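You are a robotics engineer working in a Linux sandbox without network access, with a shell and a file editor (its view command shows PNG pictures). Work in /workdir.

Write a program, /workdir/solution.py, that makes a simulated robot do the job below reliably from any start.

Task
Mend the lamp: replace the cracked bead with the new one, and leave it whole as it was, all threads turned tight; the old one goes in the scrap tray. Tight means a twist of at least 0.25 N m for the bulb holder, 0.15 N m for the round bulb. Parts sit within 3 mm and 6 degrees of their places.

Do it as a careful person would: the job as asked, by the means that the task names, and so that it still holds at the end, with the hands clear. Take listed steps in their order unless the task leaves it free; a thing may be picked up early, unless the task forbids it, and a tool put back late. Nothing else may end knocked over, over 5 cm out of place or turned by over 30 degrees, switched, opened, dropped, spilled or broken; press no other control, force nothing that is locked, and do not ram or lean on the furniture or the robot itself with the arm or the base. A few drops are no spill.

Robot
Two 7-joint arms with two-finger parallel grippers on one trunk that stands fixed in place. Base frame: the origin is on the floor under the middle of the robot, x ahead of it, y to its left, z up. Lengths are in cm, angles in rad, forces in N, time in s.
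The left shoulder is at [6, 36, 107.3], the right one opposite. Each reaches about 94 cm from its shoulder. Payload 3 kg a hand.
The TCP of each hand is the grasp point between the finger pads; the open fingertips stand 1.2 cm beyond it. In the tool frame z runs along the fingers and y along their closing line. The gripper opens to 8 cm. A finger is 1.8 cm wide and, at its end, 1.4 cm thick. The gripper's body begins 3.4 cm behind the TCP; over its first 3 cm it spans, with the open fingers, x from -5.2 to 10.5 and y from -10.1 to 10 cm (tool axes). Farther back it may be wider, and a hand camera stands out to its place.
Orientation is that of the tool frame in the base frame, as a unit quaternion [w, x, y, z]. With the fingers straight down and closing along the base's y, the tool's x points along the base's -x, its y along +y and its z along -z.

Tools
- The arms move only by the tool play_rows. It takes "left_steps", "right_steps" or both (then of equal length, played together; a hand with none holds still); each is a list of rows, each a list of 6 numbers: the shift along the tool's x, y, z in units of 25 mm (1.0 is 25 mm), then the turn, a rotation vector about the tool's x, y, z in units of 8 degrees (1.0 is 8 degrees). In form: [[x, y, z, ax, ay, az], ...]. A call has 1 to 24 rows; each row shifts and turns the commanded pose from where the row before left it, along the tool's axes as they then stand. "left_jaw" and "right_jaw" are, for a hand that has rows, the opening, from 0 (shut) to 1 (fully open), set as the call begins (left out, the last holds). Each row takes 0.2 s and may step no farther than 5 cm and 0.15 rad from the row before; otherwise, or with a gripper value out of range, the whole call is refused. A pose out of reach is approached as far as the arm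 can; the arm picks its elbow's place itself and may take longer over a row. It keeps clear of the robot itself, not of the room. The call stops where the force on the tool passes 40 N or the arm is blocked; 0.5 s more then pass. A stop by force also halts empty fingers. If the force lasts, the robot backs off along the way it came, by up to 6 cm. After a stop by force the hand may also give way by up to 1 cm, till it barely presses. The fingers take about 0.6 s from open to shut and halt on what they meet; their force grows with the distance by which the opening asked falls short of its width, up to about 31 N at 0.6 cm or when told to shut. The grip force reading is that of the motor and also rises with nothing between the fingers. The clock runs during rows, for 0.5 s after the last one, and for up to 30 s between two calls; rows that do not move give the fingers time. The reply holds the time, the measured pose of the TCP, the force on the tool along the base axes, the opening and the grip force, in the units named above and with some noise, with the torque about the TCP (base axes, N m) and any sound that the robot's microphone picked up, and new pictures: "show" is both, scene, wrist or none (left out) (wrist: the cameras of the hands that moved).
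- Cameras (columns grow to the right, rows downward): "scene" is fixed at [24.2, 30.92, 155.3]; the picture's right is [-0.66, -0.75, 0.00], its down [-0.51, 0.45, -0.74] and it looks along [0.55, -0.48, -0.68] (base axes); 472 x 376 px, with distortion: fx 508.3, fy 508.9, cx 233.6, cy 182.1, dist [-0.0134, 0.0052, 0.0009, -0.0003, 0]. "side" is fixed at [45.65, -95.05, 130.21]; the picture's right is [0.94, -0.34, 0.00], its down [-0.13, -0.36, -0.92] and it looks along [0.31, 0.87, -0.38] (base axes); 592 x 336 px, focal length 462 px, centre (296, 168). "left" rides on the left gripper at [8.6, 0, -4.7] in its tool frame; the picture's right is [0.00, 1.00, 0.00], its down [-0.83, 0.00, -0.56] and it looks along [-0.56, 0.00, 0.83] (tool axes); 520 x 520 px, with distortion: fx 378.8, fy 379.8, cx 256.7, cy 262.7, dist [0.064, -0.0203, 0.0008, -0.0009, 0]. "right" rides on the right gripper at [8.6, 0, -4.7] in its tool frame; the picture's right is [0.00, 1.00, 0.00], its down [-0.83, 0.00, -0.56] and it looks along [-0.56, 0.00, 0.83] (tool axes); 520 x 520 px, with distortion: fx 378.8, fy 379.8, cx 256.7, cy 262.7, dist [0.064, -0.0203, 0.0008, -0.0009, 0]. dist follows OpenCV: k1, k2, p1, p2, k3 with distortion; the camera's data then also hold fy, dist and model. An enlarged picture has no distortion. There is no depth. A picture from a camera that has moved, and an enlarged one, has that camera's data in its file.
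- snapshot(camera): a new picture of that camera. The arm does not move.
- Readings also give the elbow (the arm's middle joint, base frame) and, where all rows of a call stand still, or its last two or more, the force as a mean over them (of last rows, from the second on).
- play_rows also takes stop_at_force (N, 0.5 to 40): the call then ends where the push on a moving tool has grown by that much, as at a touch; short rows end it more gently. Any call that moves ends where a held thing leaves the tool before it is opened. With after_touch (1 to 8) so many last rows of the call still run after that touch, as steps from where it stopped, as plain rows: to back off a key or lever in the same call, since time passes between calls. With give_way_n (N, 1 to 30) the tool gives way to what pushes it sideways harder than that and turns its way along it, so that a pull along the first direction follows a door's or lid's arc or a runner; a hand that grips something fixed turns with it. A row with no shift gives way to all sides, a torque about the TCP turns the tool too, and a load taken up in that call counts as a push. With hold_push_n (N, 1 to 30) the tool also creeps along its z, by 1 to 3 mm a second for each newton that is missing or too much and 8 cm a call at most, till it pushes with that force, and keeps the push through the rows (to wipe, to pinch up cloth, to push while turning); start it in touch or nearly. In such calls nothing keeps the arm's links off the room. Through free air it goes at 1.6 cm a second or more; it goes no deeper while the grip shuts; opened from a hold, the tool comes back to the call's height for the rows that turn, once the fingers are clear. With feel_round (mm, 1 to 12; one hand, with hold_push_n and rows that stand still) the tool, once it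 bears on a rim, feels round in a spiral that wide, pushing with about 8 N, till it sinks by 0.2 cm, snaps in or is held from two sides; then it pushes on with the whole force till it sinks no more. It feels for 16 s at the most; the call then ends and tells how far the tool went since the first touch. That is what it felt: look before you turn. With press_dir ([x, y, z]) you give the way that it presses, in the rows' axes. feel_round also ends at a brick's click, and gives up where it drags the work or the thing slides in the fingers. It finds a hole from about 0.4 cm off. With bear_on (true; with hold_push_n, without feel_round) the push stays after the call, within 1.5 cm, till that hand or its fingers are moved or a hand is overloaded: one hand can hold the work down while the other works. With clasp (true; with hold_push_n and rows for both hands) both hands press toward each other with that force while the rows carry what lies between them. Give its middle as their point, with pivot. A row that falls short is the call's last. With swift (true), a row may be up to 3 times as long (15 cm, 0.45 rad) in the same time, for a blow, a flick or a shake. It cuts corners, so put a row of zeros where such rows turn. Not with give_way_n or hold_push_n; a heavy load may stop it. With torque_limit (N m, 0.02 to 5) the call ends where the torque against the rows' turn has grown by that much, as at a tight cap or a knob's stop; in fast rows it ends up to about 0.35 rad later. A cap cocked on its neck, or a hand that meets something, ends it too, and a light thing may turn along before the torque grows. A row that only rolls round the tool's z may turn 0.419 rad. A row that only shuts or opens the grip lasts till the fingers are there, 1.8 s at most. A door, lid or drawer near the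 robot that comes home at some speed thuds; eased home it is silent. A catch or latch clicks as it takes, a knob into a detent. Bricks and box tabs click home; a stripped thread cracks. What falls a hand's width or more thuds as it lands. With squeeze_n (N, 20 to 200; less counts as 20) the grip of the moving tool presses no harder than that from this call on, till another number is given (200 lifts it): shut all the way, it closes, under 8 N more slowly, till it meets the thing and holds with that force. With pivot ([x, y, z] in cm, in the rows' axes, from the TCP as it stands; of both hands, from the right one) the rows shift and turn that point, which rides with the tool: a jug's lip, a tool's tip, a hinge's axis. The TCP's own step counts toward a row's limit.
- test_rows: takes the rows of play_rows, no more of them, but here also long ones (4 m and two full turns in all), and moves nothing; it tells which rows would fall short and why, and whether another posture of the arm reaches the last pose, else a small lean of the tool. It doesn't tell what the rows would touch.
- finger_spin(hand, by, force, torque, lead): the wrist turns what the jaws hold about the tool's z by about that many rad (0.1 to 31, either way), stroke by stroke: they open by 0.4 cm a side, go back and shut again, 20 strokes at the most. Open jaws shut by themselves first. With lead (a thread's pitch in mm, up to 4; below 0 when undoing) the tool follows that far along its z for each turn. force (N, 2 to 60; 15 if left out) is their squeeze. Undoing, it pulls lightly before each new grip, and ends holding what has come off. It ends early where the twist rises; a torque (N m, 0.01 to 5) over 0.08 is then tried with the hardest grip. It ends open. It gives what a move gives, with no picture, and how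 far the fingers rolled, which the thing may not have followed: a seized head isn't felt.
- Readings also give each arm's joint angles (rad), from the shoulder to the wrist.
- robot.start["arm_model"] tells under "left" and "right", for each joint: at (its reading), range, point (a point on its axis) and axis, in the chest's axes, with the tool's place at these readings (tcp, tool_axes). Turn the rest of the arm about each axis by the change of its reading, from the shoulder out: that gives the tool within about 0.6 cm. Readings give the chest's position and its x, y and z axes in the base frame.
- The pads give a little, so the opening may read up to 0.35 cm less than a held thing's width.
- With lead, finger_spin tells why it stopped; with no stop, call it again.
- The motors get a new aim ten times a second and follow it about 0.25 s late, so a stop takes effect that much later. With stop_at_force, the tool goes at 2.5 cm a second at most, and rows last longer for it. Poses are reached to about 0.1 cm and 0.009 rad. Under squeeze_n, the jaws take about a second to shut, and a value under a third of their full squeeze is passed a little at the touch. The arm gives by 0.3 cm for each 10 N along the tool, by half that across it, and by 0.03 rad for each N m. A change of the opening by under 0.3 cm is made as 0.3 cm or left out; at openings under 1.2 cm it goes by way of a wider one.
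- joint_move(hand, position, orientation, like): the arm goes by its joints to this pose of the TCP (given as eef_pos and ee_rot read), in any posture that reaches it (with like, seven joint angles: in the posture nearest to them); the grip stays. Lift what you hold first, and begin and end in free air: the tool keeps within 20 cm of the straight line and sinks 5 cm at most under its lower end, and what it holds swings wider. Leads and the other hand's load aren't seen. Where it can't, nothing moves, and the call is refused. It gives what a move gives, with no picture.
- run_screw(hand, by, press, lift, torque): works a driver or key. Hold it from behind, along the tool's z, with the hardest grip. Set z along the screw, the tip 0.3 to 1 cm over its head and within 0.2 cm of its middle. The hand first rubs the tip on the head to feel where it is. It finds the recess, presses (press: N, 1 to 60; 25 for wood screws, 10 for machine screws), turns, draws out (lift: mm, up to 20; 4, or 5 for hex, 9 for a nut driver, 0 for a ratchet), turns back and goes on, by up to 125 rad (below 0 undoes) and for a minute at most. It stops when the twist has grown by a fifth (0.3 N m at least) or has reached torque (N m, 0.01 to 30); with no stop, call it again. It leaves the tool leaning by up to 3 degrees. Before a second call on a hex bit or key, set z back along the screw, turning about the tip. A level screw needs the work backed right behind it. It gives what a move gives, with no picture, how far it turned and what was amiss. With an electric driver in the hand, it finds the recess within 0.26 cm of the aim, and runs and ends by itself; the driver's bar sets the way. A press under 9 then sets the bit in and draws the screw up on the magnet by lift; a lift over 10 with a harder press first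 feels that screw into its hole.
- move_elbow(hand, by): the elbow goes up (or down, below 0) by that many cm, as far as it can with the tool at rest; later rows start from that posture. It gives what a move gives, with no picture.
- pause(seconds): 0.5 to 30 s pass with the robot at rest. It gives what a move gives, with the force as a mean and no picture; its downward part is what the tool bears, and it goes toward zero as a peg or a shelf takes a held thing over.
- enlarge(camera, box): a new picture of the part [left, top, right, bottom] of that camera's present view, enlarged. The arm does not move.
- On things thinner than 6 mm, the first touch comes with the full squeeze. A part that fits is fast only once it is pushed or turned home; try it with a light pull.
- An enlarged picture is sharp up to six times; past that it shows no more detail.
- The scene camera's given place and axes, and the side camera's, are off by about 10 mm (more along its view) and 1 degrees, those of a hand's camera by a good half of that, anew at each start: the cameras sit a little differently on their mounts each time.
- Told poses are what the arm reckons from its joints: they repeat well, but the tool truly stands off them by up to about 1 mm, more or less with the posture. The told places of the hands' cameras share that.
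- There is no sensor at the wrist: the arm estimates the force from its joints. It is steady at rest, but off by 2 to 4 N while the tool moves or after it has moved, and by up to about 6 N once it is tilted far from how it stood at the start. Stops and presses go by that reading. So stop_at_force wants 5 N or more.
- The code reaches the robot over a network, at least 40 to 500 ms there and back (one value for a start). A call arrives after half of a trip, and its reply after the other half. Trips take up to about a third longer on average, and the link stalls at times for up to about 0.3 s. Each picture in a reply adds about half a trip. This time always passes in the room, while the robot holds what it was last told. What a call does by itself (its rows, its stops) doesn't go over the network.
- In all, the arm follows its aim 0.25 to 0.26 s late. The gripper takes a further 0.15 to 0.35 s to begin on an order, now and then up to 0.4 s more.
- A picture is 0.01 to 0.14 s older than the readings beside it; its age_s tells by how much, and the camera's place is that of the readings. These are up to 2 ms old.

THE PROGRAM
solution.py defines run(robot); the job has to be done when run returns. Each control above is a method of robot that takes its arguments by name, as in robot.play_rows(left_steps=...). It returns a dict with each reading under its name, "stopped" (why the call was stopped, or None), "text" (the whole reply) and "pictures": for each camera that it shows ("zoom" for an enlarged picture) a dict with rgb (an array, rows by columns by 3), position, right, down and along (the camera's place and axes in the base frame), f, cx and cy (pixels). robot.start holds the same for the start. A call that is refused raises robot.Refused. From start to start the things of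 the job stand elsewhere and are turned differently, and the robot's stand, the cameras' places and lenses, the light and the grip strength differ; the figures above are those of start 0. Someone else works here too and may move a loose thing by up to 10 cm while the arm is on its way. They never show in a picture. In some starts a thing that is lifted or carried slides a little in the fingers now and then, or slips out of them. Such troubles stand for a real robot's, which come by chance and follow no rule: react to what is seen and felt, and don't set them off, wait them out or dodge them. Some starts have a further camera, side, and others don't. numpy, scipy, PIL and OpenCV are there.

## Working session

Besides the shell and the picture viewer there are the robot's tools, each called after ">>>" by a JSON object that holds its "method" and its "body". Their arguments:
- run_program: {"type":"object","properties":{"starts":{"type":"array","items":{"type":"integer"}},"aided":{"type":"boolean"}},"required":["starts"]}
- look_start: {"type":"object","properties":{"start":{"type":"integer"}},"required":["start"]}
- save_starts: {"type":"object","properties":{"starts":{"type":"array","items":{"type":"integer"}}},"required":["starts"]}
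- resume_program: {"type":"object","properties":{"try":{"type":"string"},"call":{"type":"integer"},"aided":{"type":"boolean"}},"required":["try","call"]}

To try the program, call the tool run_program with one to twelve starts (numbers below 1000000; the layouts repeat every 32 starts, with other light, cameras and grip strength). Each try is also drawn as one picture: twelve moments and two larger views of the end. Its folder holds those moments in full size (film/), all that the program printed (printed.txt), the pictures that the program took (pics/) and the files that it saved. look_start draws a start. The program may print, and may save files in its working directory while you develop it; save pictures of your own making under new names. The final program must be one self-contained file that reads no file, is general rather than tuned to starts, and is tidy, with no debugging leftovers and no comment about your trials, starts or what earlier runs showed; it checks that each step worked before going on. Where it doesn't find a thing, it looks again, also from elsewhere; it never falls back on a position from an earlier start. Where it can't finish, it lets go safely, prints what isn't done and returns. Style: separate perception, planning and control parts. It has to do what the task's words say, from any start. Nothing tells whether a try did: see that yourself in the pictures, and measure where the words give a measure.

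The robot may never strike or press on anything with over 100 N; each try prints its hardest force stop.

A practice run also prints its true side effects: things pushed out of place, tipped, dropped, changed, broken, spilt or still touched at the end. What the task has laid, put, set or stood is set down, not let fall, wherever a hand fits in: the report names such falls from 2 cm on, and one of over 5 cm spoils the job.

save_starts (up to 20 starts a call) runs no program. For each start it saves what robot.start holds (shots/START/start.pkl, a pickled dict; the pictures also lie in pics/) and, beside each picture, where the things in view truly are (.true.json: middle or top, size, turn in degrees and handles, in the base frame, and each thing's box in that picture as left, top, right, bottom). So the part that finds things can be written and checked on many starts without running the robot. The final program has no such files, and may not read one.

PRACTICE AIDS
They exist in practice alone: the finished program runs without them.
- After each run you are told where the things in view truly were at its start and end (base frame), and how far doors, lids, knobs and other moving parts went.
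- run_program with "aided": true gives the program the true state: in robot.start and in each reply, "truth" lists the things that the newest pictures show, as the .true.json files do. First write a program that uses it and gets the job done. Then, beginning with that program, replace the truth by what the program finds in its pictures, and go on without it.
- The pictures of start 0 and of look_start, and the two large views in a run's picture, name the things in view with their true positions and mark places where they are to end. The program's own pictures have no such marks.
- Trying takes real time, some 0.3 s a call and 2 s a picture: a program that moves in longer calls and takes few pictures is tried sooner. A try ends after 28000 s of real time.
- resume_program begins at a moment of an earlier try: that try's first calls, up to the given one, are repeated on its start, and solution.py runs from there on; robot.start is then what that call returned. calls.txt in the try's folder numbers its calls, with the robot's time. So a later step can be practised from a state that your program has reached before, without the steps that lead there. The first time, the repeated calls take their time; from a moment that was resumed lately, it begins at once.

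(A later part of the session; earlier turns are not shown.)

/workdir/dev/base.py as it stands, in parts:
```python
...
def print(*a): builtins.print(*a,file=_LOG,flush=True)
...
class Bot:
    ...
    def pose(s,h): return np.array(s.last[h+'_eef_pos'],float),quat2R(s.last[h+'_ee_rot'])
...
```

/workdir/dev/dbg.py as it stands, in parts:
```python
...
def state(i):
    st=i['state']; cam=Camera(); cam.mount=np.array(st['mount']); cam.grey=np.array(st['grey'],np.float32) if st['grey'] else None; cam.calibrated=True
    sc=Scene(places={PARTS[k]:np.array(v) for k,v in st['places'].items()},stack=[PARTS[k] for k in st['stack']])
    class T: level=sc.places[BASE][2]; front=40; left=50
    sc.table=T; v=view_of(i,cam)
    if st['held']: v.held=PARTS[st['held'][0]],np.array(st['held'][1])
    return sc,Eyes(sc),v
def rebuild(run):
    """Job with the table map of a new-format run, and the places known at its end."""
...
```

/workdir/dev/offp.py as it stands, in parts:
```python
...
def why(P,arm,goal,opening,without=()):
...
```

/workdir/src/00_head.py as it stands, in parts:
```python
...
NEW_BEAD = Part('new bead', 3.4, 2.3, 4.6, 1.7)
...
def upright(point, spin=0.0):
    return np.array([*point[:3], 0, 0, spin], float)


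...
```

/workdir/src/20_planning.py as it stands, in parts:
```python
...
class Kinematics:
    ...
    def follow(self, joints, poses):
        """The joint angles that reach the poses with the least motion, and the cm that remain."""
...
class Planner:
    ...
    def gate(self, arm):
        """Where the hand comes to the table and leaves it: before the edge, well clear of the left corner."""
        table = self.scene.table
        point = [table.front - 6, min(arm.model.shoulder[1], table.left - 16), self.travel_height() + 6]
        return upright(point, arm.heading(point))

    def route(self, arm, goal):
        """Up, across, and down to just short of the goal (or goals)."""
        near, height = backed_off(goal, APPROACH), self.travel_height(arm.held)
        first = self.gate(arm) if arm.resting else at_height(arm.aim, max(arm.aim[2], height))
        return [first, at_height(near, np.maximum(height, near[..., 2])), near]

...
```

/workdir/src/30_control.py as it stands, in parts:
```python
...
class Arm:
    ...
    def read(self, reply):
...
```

>>> {"method": "run_program", "body": {"starts": [0,1,2,30,3,4,7,8,14,16,20,25], "aided": true}}

```text
start 0: the program ran to its end; ended at 929 s after 477 calls; force stops 1, the hardest at 40 N; side effects: none; picture: runs/026_start0/film.png
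truly, at the start (base frame, cm): marble lamp foot middle [70.8, -19.7, 80.5], turned -109.0 degrees; orange bead middle [70.6, -19.6, 77.9], turned -109.0 degrees; brass ring middle [70.6, -19.6, 80.1], turned -109.0 degrees; new bead middle [71.9, 0.8, 75.7], turned 101.0 degrees; brass ring middle [70.6, -19.6, 84.5], turned -109.0 degrees; black collar middle [70.6, -19.6, 85.6], turned -109.0 degrees; green enamel shade middle [70.6, -19.6, 89.1], turned -109.0 degrees; bulb holder middle [70.6, -19.6, 87.9], turned -109.0 degrees; round bulb middle [70.6, -19.6, 91.5], turned -109.0 degrees; cracked bead middle [70.6, -19.6, 82.3], turned -109.0 degrees; scrap top [86.3, -7.6, 74.4], turned -60.0 degrees
truly, at the end (base frame, cm): marble lamp foot middle [71.6, -20.3, 80.5], turned -100.0 degrees; orange bead middle [71.4, -20.3, 77.9], turned -100.0 degrees; brass ring middle [71.5, -20.3, 80.1], turned -101.0 degrees; new bead middle [71.4, -20.4, 82.3], turned 175.0 degrees; brass ring middle [71.4, -20.3, 84.5], turned -179.0 degrees; black collar middle [71.4, -20.3, 85.6], turned -148.0 degrees; green enamel shade middle [71.5, -20.3, 89.1], turned -34.0 degrees; bulb holder middle [71.4, -20.3, 87.9], turned -17.0 degrees; round bulb middle [71.4, -20.3, 91.5], turned -17.0 degrees; cracked bead middle [85.8, -7.6, 76.1], turned -6.0 degrees; scrap top [86.3, -7.6, 74.4], turned -60.0 degrees; drying tea towel middle [68.9, 39.8, 118.6], its own corners [[69.4, 28.9, 106.8], [69.6, 50.9, 108.5], [68.3, 49.8, 107.4], [68.7, 27.9, 109.3]], 6% lying open
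Trouble with taking the lamp top off: the lamp top slipped out of the fingers.
Trouble with putting the new bead on: the new bead slipped out of the fingers.
The lamp is mended, tight to 0.57 N m, and the cracked bead is in the scrap tray.

start 1: the program ran to its end; ended at 1132 s after 523 calls; force stops 0; side effects: none; picture: runs/026_start1/film.png
truly, at the start (base frame, cm): marble lamp foot middle [68.6, 3.4, 80.5], turned -100.0 degrees; orange bead middle [68.4, 3.5, 77.9], turned -100.0 degrees; brass ring middle [68.4, 3.5, 80.1], turned -100.0 degrees; new bead middle [60.5, 16.6, 75.7], turned 178.0 degrees; brass ring middle [68.4, 3.5, 84.5], turned -100.0 degrees; black collar middle [68.4, 3.5, 85.6], turned -100.0 degrees; green enamel shade middle [68.4, 3.5, 89.1], turned -100.0 degrees; bulb holder middle [68.4, 3.5, 87.9], turned -100.0 degrees; round bulb middle [68.4, 3.5, 91.5], turned -100.0 degrees; cracked bead middle [68.4, 3.5, 82.3], turned -100.0 degrees; scrap top [82.4, 12.7, 74.4], turned -86.0 degrees; drying tea towel middle [63.9, 54.8, 118.6], its own corners [[64.4, 43.9, 106.8], [64.6, 65.9, 108.5], [63.3, 64.8, 107.4], [63.7, 42.9, 109.3]], 6% lying open; bulb stand middle [80.0, -13.0, 75.0], turned -90.0 degrees; silver valve middle [80.2, -34.7, 79.1], turned -90.0 degrees
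truly, at the end (base frame, cm): marble lamp foot middle [68.6, 3.4, 80.5], turned -103.0 degrees; orange bead middle [68.4, 3.5, 77.9], turned -103.0 degrees; brass ring middle [68.4, 3.5, 80.1], turned -103.0 degrees; new bead middle [68.5, 3.4, 82.3], turned 163.0 degrees; brass ring middle [68.5, 3.5, 84.5], turned 85.0 degrees; black collar middle [68.4, 3.5, 85.6], turned -116.0 degrees; green enamel shade middle [68.5, 3.5, 89.1], turned -93.0 degrees; bulb holder middle [68.4, 3.5, 87.9], turned -78.0 degrees; round bulb middle [68.4, 3.5, 91.5], turned -78.0 degrees; cracked bead middle [83.3, 13.3, 76.1], turned -8.0 degrees; scrap top [82.4, 12.7, 74.4], turned -86.0 degrees; drying tea towel middle [63.9, 54.8, 118.6], its own corners [[64.4, 43.9, 106.8], [64.6, 65.9, 108.5], [63.3, 64.8, 107.4], [63.7, 42.9, 109.3]], 6% lying open; drying tea towel middle [72.0, 54.1, 95.2], its own corners [[73.3, 41.8, 85.4], [73.2, 64.2, 85.2], [71.4, 65.7, 84.1], [71.3, 43.3, 83.9]], 5% lying open
Trouble with putting the lamp top on: the lamp top slipped out of the fingers.
The lamp is mended, tight to 0.61 N m, and the cracked bead is in the scrap tray.

start 2: the program ran to its end; ended at 922 s after 483 calls; force stops 0; side effects: none; picture: runs/026_start2/film.png
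truly, at the start (base frame, cm): marble lamp foot middle [78.6, -6.7, 80.5], turned -77.0 degrees; orange bead middle [78.4, -6.8, 77.9], turned -77.0 degrees; brass ring middle [78.4, -6.8, 80.1], turned -77.0 degrees; new bead middle [58.1, 6.2, 75.7], turned -109.0 degrees; brass ring middle [78.4, -6.8, 84.5], turned -77.0 degrees; black collar middle [78.4, -6.8, 85.6], turned -77.0 degrees; green enamel shade middle [78.4, -6.8, 89.1], turned -77.0 degrees; bulb holder middle [78.4, -6.8, 87.9], turned -77.0 degrees; round bulb middle [78.4, -6.8, 91.5], turned -77.0 degrees; cracked bead middle [78.4, -6.8, 82.3], turned -77.0 degrees; scrap top [74.3, 8.0, 74.4], turned 114.0 degrees; drying tea towel middle [63.9, 49.8, 118.6], its own corners [[64.4, 38.9, 106.8], [64.6, 60.9, 108.5], [63.3, 59.8, 107.4], [63.7, 37.9, 109.3]], 6% lying open; drying tea towel middle [72.0, 49.1, 95.2], its own corners [[73.3, 36.8, 85.4], [73.2, 59.2, 85.2], [71.4, 60.7, 84.1], [71.3, 38.3, 83.9]], 5% lying open; scrap tray middle [74.3, 8.0, 75.1], turned 114.0 degrees
truly, at the end (base frame, cm): marble lamp foot middle [77.6, -7.3, 80.5], turned -84.0 degrees; orange bead middle [77.5, -7.3, 77.9], turned -84.0 degrees; brass ring middle [77.5, -7.3, 80.1], turned -85.0 degrees; new bead middle [77.4, -7.3, 82.3], turned -103.0 degrees; brass ring middle [77.4, -7.3, 84.5], turned -90.0 degrees; black collar middle [77.4, -7.3, 85.6], turned -92.0 degrees; green enamel shade middle [77.4, -7.3, 89.1], turned 161.0 degrees; bulb holder middle [77.4, -7.3, 87.9], turned 172.0 degrees; round bulb middle [77.4, -7.3, 91.5], turned 172.0 degrees; cracked bead middle [75.0, 10.0, 76.1], turned 66.0 degrees; scrap top [74.4, 8.0, 74.4], turned 114.0 degrees; drying tea towel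 middle [63.9, 49.8, 118.6], its own corners [[64.4, 38.9, 106.8], [64.6, 60.9, 108.5], [63.3, 59.8, 107.4], [63.7, 37.9, 109.3]], 6% lying open; drying tea towel middle [72.0, 49.1, 95.2], its own corners [[73.3, 36.8, 85.4], [73.2, 59.2, 85.2], [71.4, 60.7, 84.1], [71.3, 38.3, 83.9]], 5% lying open
Trouble with taking the lamp top off: the lamp top slipped out of the fingers.
The lamp is mended, tight to 0.56 N m, and the cracked bead is in the scrap tray.

start 30: the program ran to its end; ended at 494 s after 280 calls; force stops 0; side effects: none; picture: runs/026_start30/film.png
truly, at the start (base frame, cm): marble lamp foot middle [69.0, -8.1, 80.5], turned -106.0 degrees; orange bead middle [68.8, -8.0, 77.9], turned -106.0 degrees; brass ring middle [68.8, -8.0, 80.1], turned -106.0 degrees; new bead middle [64.9, 4.9, 75.7], turned -178.0 degrees; brass ring middle [68.8, -8.0, 84.5], turned -106.0 degrees; black collar middle [68.8, -8.0, 85.6], turned -106.0 degrees; green enamel shade middle [68.8, -8.0, 89.1], turned -106.0 degrees; bulb holder middle [68.8, -8.0, 87.9], turned -106.0 degrees; round bulb middle [68.8, -8.0, 91.5], turned -106.0 degrees; cracked bead middle [68.8, -8.0, 82.3], turned -106.0 degrees; scrap top [83.1, -1.9, 74.4], turned -86.0 degrees; drying tea towel middle [63.9, 44.8, 118.6], its own corners [[64.4, 33.9, 106.8], [64.6, 55.9, 108.5], [63.3, 54.8, 107.4], [63.7, 32.9, 109.3]], 6% lying open; drying tea towel middle [72.0, 44.1, 95.2], its own corners [[73.3, 31.8, 85.4], [73.2, 54.2, 85.2], [71.4, 55.7, 84.1], [71.3, 33.3, 83.9]], 5% lying open
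truly, at the end (base frame, cm): marble lamp foot middle [69.3, -7.9, 80.5], turned -105.0 degrees; orange bead middle [69.2, -7.9, 77.9], turned -105.0 degrees; brass ring middle [69.2, -7.9, 80.1], turned -105.0 degrees; new bead middle [69.1, -7.8, 82.3], turned 134.0 degrees; brass ring middle [69.2, -7.8, 84.5], turned -138.0 degrees; black collar middle [77.5, -26.4, 75.1], turned 44.0 degrees; green enamel shade middle [67.5, -24.6, 76.9], turned 161.0 degrees; bulb holder middle [67.5, -24.6, 75.7], turned -179.0 degrees; round bulb middle [67.5, -24.6, 79.3], turned -179.0 degrees; cracked bead middle [82.0, -1.2, 76.1], turned -102.0 degrees; scrap top [83.1, -1.9, 74.4], turned -86.0 degrees; drying tea towel middle [63.9, 44.8, 118.6], its own corners [[64.4, 33.9, 106.8], [64.6, 55.9, 108.5], [63.3, 54.8, 107.4], [63.7, 32.9, 109.3]], 6% lying open; drying tea towel middle [72.0, 44.1, 95.2], its own corners [[73.3, 31.8, 85.4], [73.2, 54.2, 85.2], [71.4, 55.7, 84.1], [71.3, 33.3, 83.9]], 5% lying open
Trouble with taking the ring off: the ring slipped out of the fingers.
Trouble with putting the collar on: the collar slipped out of the fingers.
Trouble with putting the collar on: there is no room to take the collar.
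Trouble with putting the collar on: there is no room to take the collar.
Trouble with putting the collar on: there is no room to take the collar.
Trouble with putting the collar on: there is no room to take the collar.
The lamp is not mended: the work stopped at putting the collar on.

start 3: the program ran to its end; ended at 821 s after 452 calls; force stops 0; side effects: none; picture: runs/026_start3/film.png
truly, at the start (base frame, cm): marble lamp foot middle [76.7, -24.4, 80.5], turned -94.0 degrees; orange bead middle [76.5, -24.4, 77.9], turned -94.0 degrees; brass ring middle [76.5, -24.4, 80.1], turned -94.0 degrees; new bead middle [68.8, -11.5, 75.7], turned 173.0 degrees; brass ring middle [76.5, -24.4, 84.5], turned -94.0 degrees; black collar middle [76.5, -24.4, 85.6], turned -94.0 degrees; green enamel shade middle [76.5, -24.4, 89.1], turned -94.0 degrees; bulb holder middle [76.5, -24.4, 87.9], turned -94.0 degrees; round bulb middle [76.5, -24.4, 91.5], turned -94.0 degrees; cracked bead middle [76.5, -24.4, 82.3], turned -94.0 degrees; scrap top [86.2, -6.7, 74.4], turned -73.0 degrees; drying tea towel middle [73.9, 34.8, 118.6], its own corners [[74.4, 23.9, 106.8], [74.6, 45.9, 108.5], [73.3, 44.8, 107.4], [73.7, 22.9, 109.3]], 6% lying open; drying tea towel middle [82.0, 34.1, 95.2], its own corners [[83.3, 21.8, 85.4], [83.2, 44.2, 85.2], [81.4, 45.7, 84.1], [81.3, 23.3, 83.9]], 5% lying open
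truly, at the end (base frame, cm): marble lamp foot middle [77.0, -24.6, 80.5], turned -92.0 degrees; orange bead middle [76.8, -24.6, 77.9], turned -92.0 degrees; brass ring middle [76.8, -24.6, 80.1], turned -93.0 degrees; new bead middle [76.8, -24.5, 82.3], turned 144.0 degrees; brass ring middle [76.8, -24.6, 84.5], turned -94.0 degrees; black collar middle [76.8, -24.6, 85.6], turned -49.0 degrees; green enamel shade middle [76.8, -24.7, 89.1], turned 18.0 degrees; bulb holder middle [76.8, -24.6, 87.9], turned 33.0 degrees; round bulb middle [76.8, -24.6, 91.5], turned 33.0 degrees; cracked bead middle [85.6, -6.6, 76.1], turned 171.0 degrees; scrap top [86.2, -6.7, 74.4], turned -73.0 degrees; drying tea towel middle [73.9, 34.8, 118.6], its own corners [[74.4, 23.9, 106.8], [74.6, 45.9, 108.5], [73.3, 44.8, 107.4], [73.7, 22.9, 109.3]], 6% lying open
Trouble with taking the lamp top off: the lamp top slipped out of the fingers.
The lamp is mended, tight to 0.55 N m, and the cracked bead is in the scrap tray.

start 4: the program ran to its end; ended at 745 s after 407 calls; force stops 0; side effects: none; picture: runs/026_start4/film.png
truly, at the start (base frame, cm): marble lamp foot middle [64.1, -18.6, 80.5], turned -104.0 degrees; orange bead middle [63.9, -18.5, 77.9], turned -104.0 degrees; brass ring middle [63.9, -18.5, 80.1], turned -104.0 degrees; new bead middle [83.8, -25.6, 75.7], turned 141.0 degrees; brass ring middle [63.9, -18.5, 84.5], turned -104.0 degrees; black collar middle [63.9, -18.5, 85.6], turned -104.0 degrees; green enamel shade middle [63.9, -18.5, 89.1], turned -104.0 degrees; bulb holder middle [63.9, -18.5, 87.9], turned -104.0 degrees; round bulb middle [63.9, -18.5, 91.5], turned -104.0 degrees; cracked bead middle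 [63.9, -18.5, 82.3], turned -104.0 degrees; scrap top [81.5, -14.3, 74.4], turned 76.0 degrees; drying tea towel middle [63.9, 34.8, 118.6], its own corners [[64.4, 23.9, 106.8], [64.6, 45.9, 108.5], [63.3, 44.8, 107.4], [63.7, 22.9, 109.3]], 6% lying open; drying tea towel middle [72.0, 34.1, 95.2], its own corners [[73.3, 21.8, 85.4], [73.2, 44.2, 85.2], [71.4, 45.7, 84.1], [71.3, 23.3, 83.9]], 5% lying open
truly, at the end (base frame, cm): marble lamp foot middle [64.9, -19.6, 80.5], turned -95.0 degrees; orange bead middle [64.7, -19.6, 77.9], turned -95.0 degrees; brass ring middle [64.7, -19.5, 80.1], turned -95.0 degrees; new bead middle [64.7, -19.5, 82.3], turned 136.0 degrees; brass ring middle [64.7, -19.6, 84.5], turned -96.0 degrees; black collar middle [64.7, -19.6, 85.6], turned -96.0 degrees; green enamel shade middle [64.7, -19.5, 89.1], turned 95.0 degrees; bulb holder middle [64.7, -19.6, 87.9], turned 101.0 degrees; round bulb middle [64.7, -19.6, 91.5], turned 101.0 degrees; cracked bead middle [82.6, -13.9, 76.1], turned -36.0 degrees; scrap top [81.5, -14.3, 74.4], turned 76.0 degrees; drying tea towel middle [63.9, 34.8, 118.6], its own corners [[64.4, 23.9, 106.8], [64.6, 45.9, 108.5], [63.3, 44.8, 107.4], [63.7, 22.9, 109.3]], 6% lying open; drying tea towel middle [72.0, 34.1, 95.2], its own corners [[73.3, 21.8, 85.4], [73.2, 44.2, 85.2], [71.4, 45.7, 84.1], [71.3, 23.3, 83.9]], 5% lying open
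Trouble with putting the lamp top on: the lamp top slipped out of the fingers.
The lamp is mended, tight to 0.47 N m, and the cracked bead is in the scrap tray.

start 7: the program ran to its end; ended at 805 s after 484 calls; force stops 0; side effects: none; picture: runs/026_start7/film.png
truly, at the start (base frame, cm): marble lamp foot middle [69.4, -11.3, 80.5], turned -57.0 degrees; orange bead middle [69.3, -11.4, 77.9], turned -57.0 degrees; brass ring middle [69.3, -11.4, 80.1], turned -57.0 degrees; new bead middle [82.5, -11.7, 75.7], turned -119.0 degrees; brass ring middle [69.3, -11.4, 84.5], turned -57.0 degrees; black collar middle [69.3, -11.4, 85.6], turned -57.0 degrees; green enamel shade middle [69.3, -11.4, 89.1], turned -57.0 degrees; bulb holder middle [69.3, -11.4, 87.9], turned -57.0 degrees; round bulb middle [69.3, -11.4, 91.5], turned -57.0 degrees; cracked bead middle [69.3, -11.4, 82.3], turned -57.0 degrees; scrap top [87.2, -0.6, 74.4], turned 44.0 degrees; drying tea towel middle [68.9, 44.8, 118.6], its own corners [[69.4, 33.9, 106.8], [69.6, 55.9, 108.5], [68.3, 54.8, 107.4], [68.7, 32.9, 109.3]], 6% lying open; drying tea towel middle [77.0, 44.1, 95.2], its own corners [[78.3, 31.8, 85.4], [78.2, 54.2, 85.2], [76.4, 55.7, 84.1], [76.3, 33.3, 83.9]], 5% lying open
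truly, at the end (base frame, cm): marble lamp foot middle [69.2, -11.6, 80.5], turned -58.0 degrees; orange bead middle [69.0, -11.7, 77.9], turned -58.0 degrees; brass ring middle [69.0, -11.7, 80.1], turned -59.0 degrees; new bead middle [69.0, -11.7, 82.3], turned 48.0 degrees; brass ring middle [69.0, -11.7, 84.5], turned -78.0 degrees; black collar middle [69.0, -11.7, 85.6], turned -59.0 degrees; green enamel shade middle [69.0, -11.8, 89.1], turned -153.0 degrees; bulb holder middle [69.0, -11.7, 87.9], turned -133.0 degrees; round bulb middle [69.0, -11.7, 91.5], turned -133.0 degrees; cracked bead middle [85.5, -1.4, 76.1], turned 15.0 degrees; scrap top [86.9, -0.4, 74.4], turned 45.0 degrees; drying tea towel middle [68.9, 44.8, 118.6], its own corners [[69.4, 33.9, 106.8], [69.6, 55.9, 108.5], [68.3, 54.8, 107.4], [68.7, 32.9, 109.3]], 6% lying open; drying tea towel middle [77.0, 44.1, 95.2], its own corners [[78.3, 31.8, 85.4], [78.2, 54.2, 85.2], [76.4, 55.7, 84.1], [76.3, 33.3, 83.9]], 5% lying open
Trouble with taking the lamp top off: the lamp top slipped out of the fingers.
Trouble with putting the ring on: the ring slipped out of the fingers.
Trouble with putting the lamp top on: there is no room to take the lamp top.
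The lamp is mended, tight to 0.46 N m, and the cracked bead is in the scrap tray.

start 8: the program ran to its end; ended at 685 s after 396 calls; force stops 0; side effects: none; picture: runs/026_start8/film.png
truly, at the start (base frame, cm): marble lamp foot middle [72.1, -12.8, 80.5], turned -98.0 degrees; orange bead middle [71.9, -12.8, 77.9], turned -98.0 degrees; brass ring middle [71.9, -12.8, 80.1], turned -98.0 degrees; new bead middle [76.2, 13.7, 75.7], turned -172.0 degrees; brass ring middle [71.9, -12.8, 84.5], turned -98.0 degrees; black collar middle [71.9, -12.8, 85.6], turned -98.0 degrees; green enamel shade middle [71.9, -12.8, 89.1], turned -98.0 degrees; bulb holder middle [71.9, -12.8, 87.9], turned -98.0 degrees; round bulb middle [71.9, -12.8, 91.5], turned -98.0 degrees; cracked bead middle [71.9, -12.8, 82.3], turned -98.0 degrees; scrap top [87.0, -3.3, 74.4], turned -116.0 degrees; drying tea towel middle [68.9, 49.8, 118.6], its own corners [[69.4, 38.9, 106.8], [69.6, 60.9, 108.5], [68.3, 59.8, 107.4], [68.7, 37.9, 109.3]], 6% lying open; silver valve middle [85.2, -39.7, 79.1], turned -90.0 degrees; silver valve middle [85.2, -46.3, 79.1], turned -90.0 degrees
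truly, at the end (base frame, cm): marble lamp foot middle [73.0, -14.4, 80.5], turned -82.0 degrees; orange bead middle [72.8, -14.5, 77.9], turned -82.0 degrees; brass ring middle [72.8, -14.5, 80.1], turned -82.0 degrees; new bead middle [72.8, -14.5, 82.3], turned 92.0 degrees; brass ring middle [72.8, -14.5, 84.5], turned -88.0 degrees; black collar middle [72.8, -14.5, 85.6], turned -53.0 degrees; green enamel shade middle [72.9, -14.5, 89.1], turned 155.0 degrees; bulb holder middle [72.8, -14.5, 87.9], turned 164.0 degrees; round bulb middle [72.8, -14.5, 91.5], turned 164.0 degrees; cracked bead middle [86.9, -3.8, 76.1], turned -11.0 degrees; scrap top [87.0, -3.3, 74.4], turned -116.0 degrees; drying tea towel middle [68.9, 49.8, 118.6], its own corners [[69.4, 38.9, 106.8], [69.6, 60.9, 108.5], [68.3, 59.8, 107.4], [68.7, 37.9, 109.3]], 6% lying open
Trouble with putting the lamp top on: the lamp top slipped out of the fingers.
The lamp is mended, tight to 0.65 N m, and the cracked bead is in the scrap tray.

start 14: the program ran to its end; ended at 818 s after 475 calls; force stops 0; side effects: none; picture: runs/026_start14/film.png
truly, at the start (base frame, cm): marble lamp foot middle [65.3, -13.0, 80.5], turned -93.0 degrees; orange bead middle [65.1, -13.0, 77.9], turned -93.0 degrees; brass ring middle [65.1, -13.0, 80.1], turned -93.0 degrees; new bead middle [83.2, -24.6, 75.7], turned -174.0 degrees; brass ring middle [65.1, -13.0, 84.5], turned -93.0 degrees; black collar middle [65.1, -13.0, 85.6], turned -93.0 degrees; green enamel shade middle [65.1, -13.0, 89.1], turned -93.0 degrees; bulb holder middle [65.1, -13.0, 87.9], turned -93.0 degrees; round bulb middle [65.1, -13.0, 91.5], turned -93.0 degrees; cracked bead middle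 [65.1, -13.0, 82.3], turned -93.0 degrees; scrap top [81.2, -14.3, 74.4], turned -112.0 degrees; drying tea towel middle [63.9, 34.8, 118.6], its own corners [[64.4, 23.9, 106.8], [64.6, 45.9, 108.5], [63.3, 44.8, 107.4], [63.7, 22.9, 109.3]], 6% lying open; drying tea towel middle [72.0, 34.1, 95.2], its own corners [[73.3, 21.8, 85.4], [73.2, 44.2, 85.2], [71.4, 45.7, 84.1], [71.3, 23.3, 83.9]], 5% lying open
truly, at the end (base frame, cm): marble lamp foot middle [65.7, -13.1, 80.5], turned -96.0 degrees; orange bead middle [65.5, -13.1, 77.9], turned -96.0 degrees; brass ring middle [65.5, -13.1, 80.1], turned -96.0 degrees; new bead middle [65.6, -13.1, 82.3], turned 169.0 degrees; brass ring middle [65.5, -13.1, 84.5], turned -92.0 degrees; black collar middle [65.5, -13.1, 85.6], turned -93.0 degrees; green enamel shade middle [65.5, -13.1, 89.1], turned 7.0 degrees; bulb holder middle [65.5, -13.0, 87.9], turned 22.0 degrees; round bulb middle [65.5, -13.0, 91.5], turned 22.0 degrees; cracked bead middle [82.6, -14.3, 76.1], turned -48.0 degrees; scrap top [81.2, -14.4, 74.4], turned -112.0 degrees; drying tea towel middle [63.9, 34.8, 118.6], its own corners [[64.4, 23.9, 106.8], [64.6, 45.9, 108.5], [63.3, 44.8, 107.4], [63.7, 22.9, 109.3]], 6% lying open; drying tea towel middle [72.0, 34.1, 95.2], its own corners [[73.3, 21.8, 85.4], [73.2, 44.2, 85.2], [71.4, 45.7, 84.1], [71.3, 23.3, 83.9]], 5% lying open
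Trouble with taking the lamp top off: the lamp top slipped out of the fingers.
The lamp is mended, tight to 0.57 N m, and the cracked bead is in the scrap tray.

start 16: the program ran to its end; ended at 1643 s after 549 calls; force stops 0; side effects: none; picture: runs/026_start16/film.png
truly, at the start (base frame, cm): marble lamp foot middle [77.4, -5.3, 80.5], turned -88.0 degrees; orange bead middle [77.2, -5.3, 77.9], turned -88.0 degrees; brass ring middle [77.2, -5.3, 80.1], turned -88.0 degrees; new bead middle [75.6, 9.4, 75.7], turned 139.0 degrees; brass ring middle [77.2, -5.3, 84.5], turned -88.0 degrees; black collar middle [77.2, -5.3, 85.6], turned -88.0 degrees; green enamel shade middle [77.2, -5.3, 89.1], turned -88.0 degrees; bulb holder middle [77.2, -5.3, 87.9], turned -88.0 degrees; round bulb middle [77.2, -5.3, 91.5], turned -88.0 degrees; cracked bead middle [77.2, -5.3, 82.3], turned -88.0 degrees; scrap top [86.7, 9.4, 74.4], turned 7.0 degrees; drying tea towel middle [68.9, 49.8, 118.6], its own corners [[69.4, 38.9, 106.8], [69.6, 60.9, 108.5], [68.3, 59.8, 107.4], [68.7, 37.9, 109.3]], 6% lying open; drying tea towel middle [77.0, 49.1, 95.2], its own corners [[78.3, 36.8, 85.4], [78.2, 59.2, 85.2], [76.4, 60.7, 84.1], [76.3, 38.3, 83.9]], 5% lying open
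truly, at the end (base frame, cm): marble lamp foot middle [77.2, -5.3, 80.5], turned -88.0 degrees; orange bead middle [77.0, -5.3, 77.9], turned -88.0 degrees; brass ring middle [77.0, -5.3, 80.1], turned -88.0 degrees; new bead middle [75.6, 9.4, 75.7], turned 139.0 degrees; brass ring middle [77.1, -5.3, 84.5], turned -77.0 degrees; black collar middle [67.2, -28.0, 75.1], turned -28.0 degrees; green enamel shade middle [64.8, -25.2, 76.9], turned 179.0 degrees; bulb holder middle [64.7, -25.2, 75.7], turned -160.0 degrees; round bulb middle [64.7, -25.2, 79.3], turned -160.0 degrees; cracked bead middle [77.0, -5.3, 82.3], turned -87.0 degrees; scrap top [86.7, 9.4, 74.4], turned 7.0 degrees; drying tea towel middle [68.9, 49.8, 118.6], its own corners [[69.4, 38.9, 106.8], [69.6, 60.9, 108.5], [68.3, 59.8, 107.4], [68.7, 37.9, 109.3]], 6% lying open
Trouble with taking the lamp top off: something is in the way wherever the lamp top is to stand.
Trouble with taking the collar off: the collar slipped out of the fingers.
Trouble in recovering: the collar is nowhere to be seen.
Trouble with finding the collar: the collar is nowhere to be seen.
Trouble in recovering: the collar is nowhere to be seen.
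Trouble with finding the collar: the collar is nowhere to be seen.
Trouble in recovering: the collar is nowhere to be seen.
Trouble with finding the collar: the collar is nowhere to be seen.
Trouble in recovering: the collar is nowhere to be seen.
Trouble with finding the collar: the collar is nowhere to be seen.
Trouble in recovering: the collar is nowhere to be seen.
The lamp is not mended: the work stopped at finding the collar.

start 20: the program ran to its end; ended at 1440 s after 761 calls; force stops 0; side effects: none; picture: runs/026_start20/film.png
truly, at the start (base frame, cm): marble lamp foot middle [67.2, -1.1, 80.5], turned -58.0 degrees; orange bead middle [67.0, -1.2, 77.9], turned -58.0 degrees; brass ring middle [67.0, -1.2, 80.1], turned -58.0 degrees; new bead middle [81.1, 14.7, 75.7], turned -180.0 degrees; brass ring middle [67.0, -1.2, 84.5], turned -58.0 degrees; black collar middle [67.0, -1.2, 85.6], turned -58.0 degrees; green enamel shade middle [67.0, -1.2, 89.1], turned -58.0 degrees; bulb holder middle [67.0, -1.2, 87.9], turned -58.0 degrees; round bulb middle [67.0, -1.2, 91.5], turned -58.0 degrees; cracked bead middle [67.0, -1.2, 82.3], turned -58.0 degrees; scrap top [83.2, 1.9, 74.4], turned -97.0 degrees; drying tea towel middle [63.9, 54.8, 118.6], its own corners [[64.4, 43.9, 106.8], [64.6, 65.9, 108.5], [63.3, 64.8, 107.4], [63.7, 42.9, 109.3]], 6% lying open; drying tea towel middle [72.0, 54.1, 95.2], its own corners [[73.3, 41.8, 85.4], [73.2, 64.2, 85.2], [71.4, 65.7, 84.1], [71.3, 43.3, 83.9]], 5% lying open
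truly, at the end (base frame, cm): marble lamp foot middle [66.8, -0.7, 80.5], turned -54.0 degrees; orange bead middle [66.6, -0.8, 77.9], turned -54.0 degrees; brass ring middle [66.6, -0.8, 80.1], turned -54.0 degrees; new bead middle [57.6, 9.6, 75.7], turned 124.0 degrees; brass ring middle [59.0, -12.8, 74.5], turned -74.0 degrees; black collar middle [63.5, -35.4, 74.6], turned -63.0 degrees; green enamel shade middle [67.8, -20.3, 76.9], turned -158.0 degrees; bulb holder middle [67.7, -20.4, 75.7], turned -137.0 degrees; round bulb middle [67.7, -20.4, 79.3], turned -137.0 degrees; cracked bead middle [83.4, 1.9, 76.1], turned -170.0 degrees; scrap top [83.3, 1.5, 74.4], turned -98.0 degrees; drying tea towel middle [63.9, 54.8, 118.6], its own corners [[64.4, 43.9, 106.8], [64.6, 65.9, 108.5], [63.3, 64.8, 107.4], [63.7, 42.9, 109.3]], 6% lying open; drying tea towel middle [72.0, 54.1, 95.2], its own corners [[73.3, 41.8, 85.4], [73.2, 64.2, 85.2], [71.4, 65.7, 84.1], [71.3, 43.3, 83.9]], 5% lying open
The lamp is not mended: the work stopped at putting the new bead on.

start 25: the program ran to its end; ended at 431 s after 210 calls; force stops 0; side effects: bl old was dropped, not set down; picture: runs/026_start25/film.png
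truly, at the start (base frame, cm): marble lamp foot middle [62.8, 4.2, 80.5], turned -115.0 degrees; orange bead middle [62.7, 4.3, 77.9], turned -115.0 degrees; brass ring middle [62.7, 4.3, 80.1], turned -115.0 degrees; new bead middle [79.8, 12.2, 75.7], turned -67.0 degrees; brass ring middle [62.7, 4.3, 84.5], turned -115.0 degrees; black collar middle [62.7, 4.3, 85.6], turned -115.0 degrees; green enamel shade middle [62.7, 4.3, 89.1], turned -115.0 degrees; bulb holder middle [62.7, 4.3, 87.9], turned -115.0 degrees; round bulb middle [62.7, 4.3, 91.5], turned -115.0 degrees; cracked bead middle [62.7, 4.3, 82.3], turned -115.0 degrees; scrap top [86.3, -1.9, 74.4], turned -79.0 degrees; drying tea towel middle [63.9, 54.8, 118.6], its own corners [[64.4, 43.9, 106.8], [64.6, 65.9, 108.5], [63.3, 64.8, 107.4], [63.7, 42.9, 109.3]], 6% lying open; drying tea towel middle [72.0, 54.1, 95.2], its own corners [[73.3, 41.8, 85.4], [73.2, 64.2, 85.2], [71.4, 65.7, 84.1], [71.3, 43.3, 83.9]], 5% lying open; silver valve middle [80.2, -34.7, 79.1], turned -90.0 degrees
truly, at the end (base frame, cm): marble lamp foot middle [63.1, 4.1, 80.5], turned -114.0 degrees; orange bead middle [62.9, 4.2, 77.9], turned -114.0 degrees; brass ring middle [62.9, 4.2, 80.1], turned -114.0 degrees; new bead middle [79.8, 12.2, 75.7], turned -67.0 degrees; brass ring middle [70.4, -6.2, 74.5], turned -144.0 degrees; black collar middle [64.6, -10.9, 74.6], turned -98.0 degrees; green enamel shade middle [66.6, -24.3, 76.9], turned -35.0 degrees; bulb holder middle [66.6, -24.3, 75.7], turned -13.0 degrees; round bulb middle [66.6, -24.3, 79.3], turned -13.0 degrees; cracked bead middle [90.4, 8.8, 75.7], turned -148.0 degrees; scrap top [86.3, -1.9, 74.4], turned -79.0 degrees; drying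 tea towel middle [63.9, 54.8, 118.6], its own corners [[64.4, 43.9, 106.8], [64.6, 65.9, 108.5], [63.3, 64.8, 107.4], [63.7, 42.9, 109.3]], 6% lying open; drying tea towel middle [72.0, 54.1, 95.2], its own corners [[73.3, 41.8, 85.4], [73.2, 64.2, 85.2], [71.4, 65.7, 84.1], [71.3, 43.3, 83.9]], 5% lying open
Trouble with putting the cracked bead in the scrap tray: the cracked bead slipped out of the fingers.
Trouble with putting the cracked bead in the scrap tray: there is no room to take the cracked bead.
Trouble with putting the cracked bead in the scrap tray: there is no room to take the cracked bead.
Trouble with putting the cracked bead in the scrap tray: there is no room to take the cracked bead.
Trouble with putting the cracked bead in the scrap tray: there is no room to take the cracked bead.
The lamp is not mended: the work stopped at putting the cracked bead in the scrap tray.
```

```bash
cd /workdir && grep -n "^< grip\|^> mount\|^> move_aside\|^< setting_aside\|^> make_room" runs/026_start20/log.txt | sed -n '8,32p' | cut -c1-170; ls runs | grep "_start20\|_start16"
```

```text
235:< grip right ring False = Plan([66.55 -0.76 85.29  0.    0.    0.53] m2.5)  
251:< setting_aside right (right) () = Plan([ 59.02 -12.8   75.28   0.    -0.     0.01] m2.5)  
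269:< grip right cracked bead False = Plan([66.77 -0.99 82.61  0.59  0.49 -0.87] m2.5)  
307:> mount new bead
308:< grip right new bead = Plan([80.66 14.66 76.05  0.34 -0.69  3.6 ] m-16.8)  
309:< grip right new bead = Plan([80.78 14.46 75.99  0.82 -0.45  4.08] m-14.7)  
310:< grip left new bead = Plan([80.9  14.71 76.18  0.21 -0.16  0.92] m2.2)  
311:> move_aside left new bead (right, left)
329:< grip left new bead False = Plan([80.9  14.71 76.18  0.21 -0.16  0.92] m2.2)  
345:< setting_aside left (right, left) () = Plan([57.48  9.69 76.03 -0.02 -0.26 -0.07] m2.5)  
360:> mount new bead
361:< grip right new bead = Plan([57.38  9.48 76.14  0.54 -0.54  3.92] m-13.4)  
362:< grip right new bead = Plan([57.3   9.5  76.08  0.53 -0.77  3.61] m-10.6)  
363:< grip left new bead = Plan([57.63  9.72 76.28  0.    0.   -0.47] m2.5)  
364:> move_aside left new bead (right, left)
367:< grip left new bead False = Plan([57.63  9.72 76.28  0.    0.   -0.47] m2.5)  
382:< setting_aside left (right, left) () = Plan([57.56  9.59 76.13  0.    0.   -0.47] m2.5)  
396:> mount new bead
397:< grip right new bead = Plan([57.33  9.42 76.15  0.54 -0.54  3.92] m-13.3)  
398:< grip right new bead = Plan([57.25  9.44 76.09  0.53 -0.77  3.61] m-10.6)  
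399:< grip left new bead = Plan([57.58  9.67 76.29  0.    0.   -0.47] m2.5)  
400:> move_aside left new bead (right, left)
403:< grip left new bead False = Plan([57.58  9.67 76.29  0.    0.   -0.47] m2.5)  
418:< setting_aside left (right, left) () = Plan([57.57  9.56 76.15  0.   -0.   -0.47] m2.5)  
432:> mount new bead
023_start16
023_start20
026_start16
026_start20
```

```bash
cd /workdir && n=$(grep -n "^> set_aside" runs/026_start16/log.txt | head -1 | cut -d: -f1); sed -n "$((n-8)),$((n+32))p" runs/026_start16/log.txt | cut -c1-175
```

```text
      [119] 235.7 r n3  [77.14 -5.17 92.6 ] F [1.6 0.3 3.7] M 0.11 w 4.39 q4 1.02 q7 -2.27 foot -87 hold 78 z86.6
      [120] 237.2 r n3  [77.12 -5.17 92.6 ] F [3.  1.2 0.4] M 0.1 w 4.39 q4 1.02 q7 -2.27 foot -87 hold 78 z86.6
      [121] 240.8 r n13 stop_at_force=5.50 [76.99 -5.15 93.53] F [ 0.9 -1.1 -2.1] M 0.04 w 4.39 q4 1.01 q7 -2.27
< holds = False  
> lift right
      [122] 242.2 r n2 stop_at_force=8 [77.02 -5.15 94.2 ] F [-0.4 -2.1  1.1] M 0.09 w 4.3 q4 1.00 q7 -2.27 foot -87 hold 81 z86.6
      [123] 243.4 r n1 show=wrist [77.01 -5.15 94.2 ] F [ 0.3 -1.9  1.5] M 0.07 w 4.28 q4 1.00 q7 -2.27 foot -87 hold 81 z86.6
< in_hand view lamp top [76.92 -5.25 88.11 -0.01  0.01  2.87] = [76.92 -5.25 88.11 -0.01  0.01  2.87] shift [0. 0. 0.] ERR [-0.17 -0.03  1.51] tilt 0/0 
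> set_aside right (right) ()
< setting_aside right (right) () = Plan([ 68.48 -18.7   80.06  -0.01  -0.     0.27] m2.5)  
      [124] 247.8 r n16  [ 72.71 -11.99  96.5 ] F [ 0.7 -0.3 -0.7] M -0.06 w 4.28 q4 1.47 q7 -1.08
      [125] 252.8 r n20  [ 68.32 -18.75  85.28] F [ 0.4 -1.  -0.9] M 0.0 w 4.28 q4 1.83 q7 0.12
      [126] 253.9 r n1 show=wrist [ 68.32 -18.74  85.29] F [ 0.3 -1.  -1.2] M 0.0 w 4.28 q4 1.83 q7 0.12
< in_hand view lamp top [ 68.31 -18.73  79.2   -0.01   0.     0.27] = [ 68.31 -18.73  79.2   -0.01   0.     0.27] shift [0. 0. 0.] ERR [0.12 0.18 1.5 ] tilt 0/1 
      [127] 255.2 r n1  [ 68.4  -18.76  83.44] F [-0.2 -1.1 -1.4] M -0.03 w 4.28 q4 1.82 q7 0.12
      [128] 257.6 r n7 stop_at_force=12.00 [ 68.38 -18.72  81.67] F [-0.9 -1.3  6.6] M -0.01 w 4.28 q4 1.81 q7 0.13
      [129] 260.2 r n20 stop_at_force=12.00 [ 68.47 -18.73  81.67] F [ 1.2 -0.6  0.8] M 0.0 w 4.28 q4 1.81 q7 0.13 stopped in row 9 (right hand): the force on the tool changed
      [130] 262.7 r n24 stop_at_force=12.00 [ 68.42 -18.74  81.67] F [ 1.  -0.9  0.3] M 0.03 w 4.28 q4 1.81 q7 0.13 stopped in row 8 (right hand): the force on the tool change
      [131] 265.2 r n24 stop_at_force=12.00 [ 68.43 -18.78  81.67] F [ 0.7 -1.4  0.8] M 0.06 w 4.28 q4 1.82 q7 0.13 stopped in row 8 (right hand): the force on the tool change
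      [132] 267.7 r n24 stop_at_force=12.00 [ 68.42 -18.72  81.68] F [ 0.5 -1.9  0.8] M 0.03 w 4.28 q4 1.82 q7 0.13 stopped in row 7 (right hand): the force on the tool change
< setting_aside right (right) (([ 68.48 -18.7   80.07  -0.01  -0.     0.27], 6)) = Plan([ 72.98 -23.2   80.06  -0.01  -0.     0.19] m2.5)  
      [133] 271.4 r n14  [ 72.86 -23.28  84.99] F [ 1.2 -0.7  0.2] M 0.11 w 4.28 q4 1.67 q7 0.09
      [134] 272.6 r n1 show=wrist [ 72.86 -23.29  85.03] F [ 1.2 -0.7  0.3] M 0.1 w 4.28 q4 1.67 q7 0.09
< in_hand view lamp top [ 72.87 -23.23  78.94   0.     0.     0.18] = [ 72.87 -23.23  78.94   0.     0.     0.18] shift [0. 0. 0.] ERR [0.28 0.26 1.54] tilt 0/3 
      [135] 274.0 r n1  [ 72.88 -23.28  83.07] F [ 0.5 -0.8 -0.2] M 0.09 w 4.28 q4 1.67 q7 0.10
      [136] 276.7 r n7 stop_at_force=12.00 [ 73.02 -23.27  81.69] F [ 0.7 -1.3  0.9] M 0.06 w 4.28 q4 1.66 q7 0.10 stopped in row 7 (right hand): the force on the tool changed
      [137] 279.1 r n24 stop_at_force=12.00 [ 72.98 -23.28  81.69] F [ 0.6 -0.8  0.6] M 0.11 w 4.28 q4 1.66 q7 0.10 stopped in row 8 (right hand): the force on the tool change
      [138] 281.6 r n24 stop_at_force=12.00 [ 73.01 -23.29  81.69] F [ 0.2 -0.8  0.7] M 0.06 w 4.28 q4 1.66 q7 0.10 stopped in row 8 (right hand): the force on the tool change
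      [139] 284.1 r n24 stop_at_force=12.00 [ 72.97 -23.29  81.69] F [ 0.7 -1.6  0.8] M 0.0 w 4.28 q4 1.66 q7 0.10 stopped in row 8 (right hand): the force on the tool changed
      [140] 286.7 r n24 stop_at_force=12.00 [ 72.99 -23.28  81.69] F [ 1.3 -0.9  1.8] M -0.06 w 4.28 q4 1.66 q7 0.10 stopped in row 8 (right hand): the force on the tool chang
< setting_aside right (right) (([ 68.48 -18.7   80.07  -0.01  -0.     0.27], 6), ([ 72.98 -23.2   80.06  -0.01  -0.     0.19], 6)) = Plan([ 66.98 -24.7   80.06  -0.01  -0.    
      [141] 290.4 r n14  [ 66.91 -24.65  84.98] F [ 0.2 -0.6  0.4] M 0.0 w 4.28 q4 1.95 q7 0.09
      [142] 291.5 r n1 show=wrist [ 66.92 -24.67  85.02] F [ 0.7 -0.7 -0.4] M -0.02 w 4.28 q4 1.95 q7 0.09
< in_hand view lamp top [ 66.93 -24.6   78.93   0.     0.     0.18] = [ 66.93 -24.6   78.93   0.     0.     0.18] shift [0. 0. 0.] ERR [0.53 0.19 1.43] tilt 0/5 
      [143] 293.0 r n1  [ 66.89 -24.7   83.03] F [-0.4 -0.1 -0.9] M 0.09 w 4.28 q4 1.95 q7 0.09
      [144] 295.6 r n7 stop_at_force=12.00 [ 66.93 -24.76  81.7 ] F [0.9 0.2 0.8] M -0.02 w 4.28 q4 1.94 q7 0.09 stopped in row 7 (right hand): the force on the tool changed b
      [145] 298.0 r n24 stop_at_force=12.00 [ 66.98 -24.75  81.7 ] F [ 0.4 -0.6  1.2] M -0.02 w 4.28 q4 1.94 q7 0.09 stopped in row 8 (right hand): the force on the tool chang
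      [146] 300.5 r n24 stop_at_force=12.00 [ 66.92 -24.72  81.7 ] F [ 0.6 -0.7  0.8] M -0.04 w 4.28 q4 1.94 q7 0.10 stopped in row 8 (right hand): the force on the tool chang
      [147] 303.0 r n24 stop_at_force=12.00 [ 66.95 -24.73  81.7 ] F [ 0.4 -1.2  1.1] M -0.04 w 4.28 q4 1.94 q7 0.10 stopped in row 8 (right hand): the force on the tool chang
      [148] 305.6 r n24 stop_at_force=12.00 [ 66.96 -24.72  81.7 ] F [-0.1 -2.1  0.5] M -0.08 w 4.28 q4 1.94 q7 0.10 stopped in row 8 (right hand): the force on the tool chang
! set_aside Trouble something is in the way wherever the lamp top is to stand
```

```bash
cd /workdir/dev && sed -n '290,328p' ../runs/026_start20/log.txt | cut -c1-130 | grep -v "^<\|^>" | head -24; cat > q5.py <<'E'
from dbg import *
J,d=rebuild('026_start20'); sc=J.scene; P=J.planner; R,L=J.right,J.left
i=[i for i in d if i['cam']=='left' and 'let_go' in i['label']][0]; s2,_,_=state(i); sc.places=s2.places; sc.stack=s2.stack; sc.places[NEW_BEAD]=upright([57.5,9.6,74])
R.read(i['read']); R.aim=R.pose.copy(); R.resting=True
print(R.joints,R.pose,R.model.limits.T,sc.table.front,sc.table.left,P.gate(R))
g=upright([57.5,9.6,76.2],1.); 
model=R.model; corners=[R.aim,*P.route(R,g),g]; j=R.joints[None]
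for leg,steps in enumerate((6,12,4,3)):
    for s in np.arange(1,steps+1)/steps:
        j,short=model.follow(j,(corners[leg]+s*(corners[leg+1]-corners[leg]))[None])
    print(leg,j[0],short)
print(why(P,R,g,6.2,(NEW_BEAD,)))
E
python q5.py
```

```text
      [180] 345.3 r n4  [79.76  0.39 83.93] F [-0.2 -2.1 -0.4] M 0.21 w 4.51 q4 1.31 q7 -1.87
      [181] 346.4 r n1 show=wrist [79.76  0.38 83.96] F [-0.2 -2.3 -2. ] M 0.24 w 4.51 q4 1.32 q7 -1.87
      [182] 348.1 r n2  [83.23  1.7  80.28] F [-0.1 -2.6 -1. ] M 0.31 w 4.51 q4 1.04 q7 -2.11
      [183] 350.2 r n7 stop_at_force=12.00 [83.19  1.74 78.26] F [ 0.2 -2.2 -2.1] M 0.28 w 4.51 q4 0.99 q7 -2.11
      [184] 355.0 r n20 stop_at_force=12.00 [83.2   1.9  76.62] F [ 0.2 -0.9  2.8] M 0.17 w 4.51 q4 0.93 q7 -2.13
   MOVED scrap [83.2  1.9 74.4] -> [83.3  1.6 74.4]
      [185] 357.0 r n1 right_jaw=0.65 [83.19  1.95 76.62] F [-0.  -1.8  0.3] M 0.09 w 5.23 q4 0.93 q7 -2.13
      [186] 358.3 r n2  [79.96  0.45 79.85] F [-0.4 -2.1 -1. ] M 0.26 w 5.25 q4 1.22 q7 -1.82
      [187] 359.2 r n1 show=wrist [79.95  0.45 79.82] F [-0.7 -1.6 -1.4] M 0.17 w 5.25 q4 1.23 q7 -1.82
      [188] 366.1 r n23  [ 45.45 -35.87  98.84] F [ 1.1 -2.3 -1. ] M 0.29 w 5.25 q4 2.64 q7 -1.17
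      [189] 370.0 r n23  [ 42.05 -39.04 103.65] F [ 0.  -1.1 -0.4] M 0.01 w 5.25 q4 2.46 q7 0.52
      [190] 371.3 r n23  [ 42.06 -39.18 103.66] F [-0.7 -2.3  0.2] M 0.13 w 5.25 q4 2.46 q7 0.55
      [191] 377.0 l n24 left_jaw=1.00 [59.5   3.59 99.22] F [-2.   0.6 -0.1] M 0.04 w 8.0 q4 1.87 q7 0.04
      [192] 377.9 l n1 show=wrist [59.49  3.6  99.1 ] F [-2.   0.1 -0.8] M 0.08 w 8.0 q4 1.87 q7 0.04
      [193] 383.1 l n21 left_jaw=1.00 [62.48 -7.87 99.12] F [-0.1  0.9 -2.2] M 0.02 w 8.0 q4 1.42 q7 1.71
      [194] 384.0 l n1 show=wrist [62.48 -7.86 99.14] F [ 0.2  0.9 -2.3] M 0.02 w 8.0 q4 1.42 q7 1.71
[-2.86  0.32  2.59  2.46 -2.86 -0.57  0.55] [ 42.07 -39.17 103.66   0.2   -0.47   2.1 ] [[-2.86 -1.73 -2.86  0.1  -2.86 -0.58 -3.65]
 [ 2.86  1.73  2.86  3.04  2.86  3.12  2.08]] 51.5 21.5 [ 45.5  -35.98  99.06   0.     0.     0.  ]
0 [-3.13 -0.16  3.13  2.09 -3.14 -0.9   3.14] [0.01]
1 [-2.76 -1.11  4.14  0.68 -3.9  -1.36  3.28] [10.44]
2 [-2.38 -1.53  4.78  0.3  -4.64 -1.43  2.83] [7.4]
3 [-2.68 -1.71  4.6   0.6  -4.73 -1.42  3.13] [27.73]
leg2 fing 88.7 body 8.8(#25 [ 56.  17. 110.]) above 16.9 q4 0.30 lim -1.92(3) short 7.40
      leg3 fing 18.2 body 2.9(#0 [59.  3. 81.]) above 4.7 q4 0.60 lim -1.87(5) short 27.73
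```

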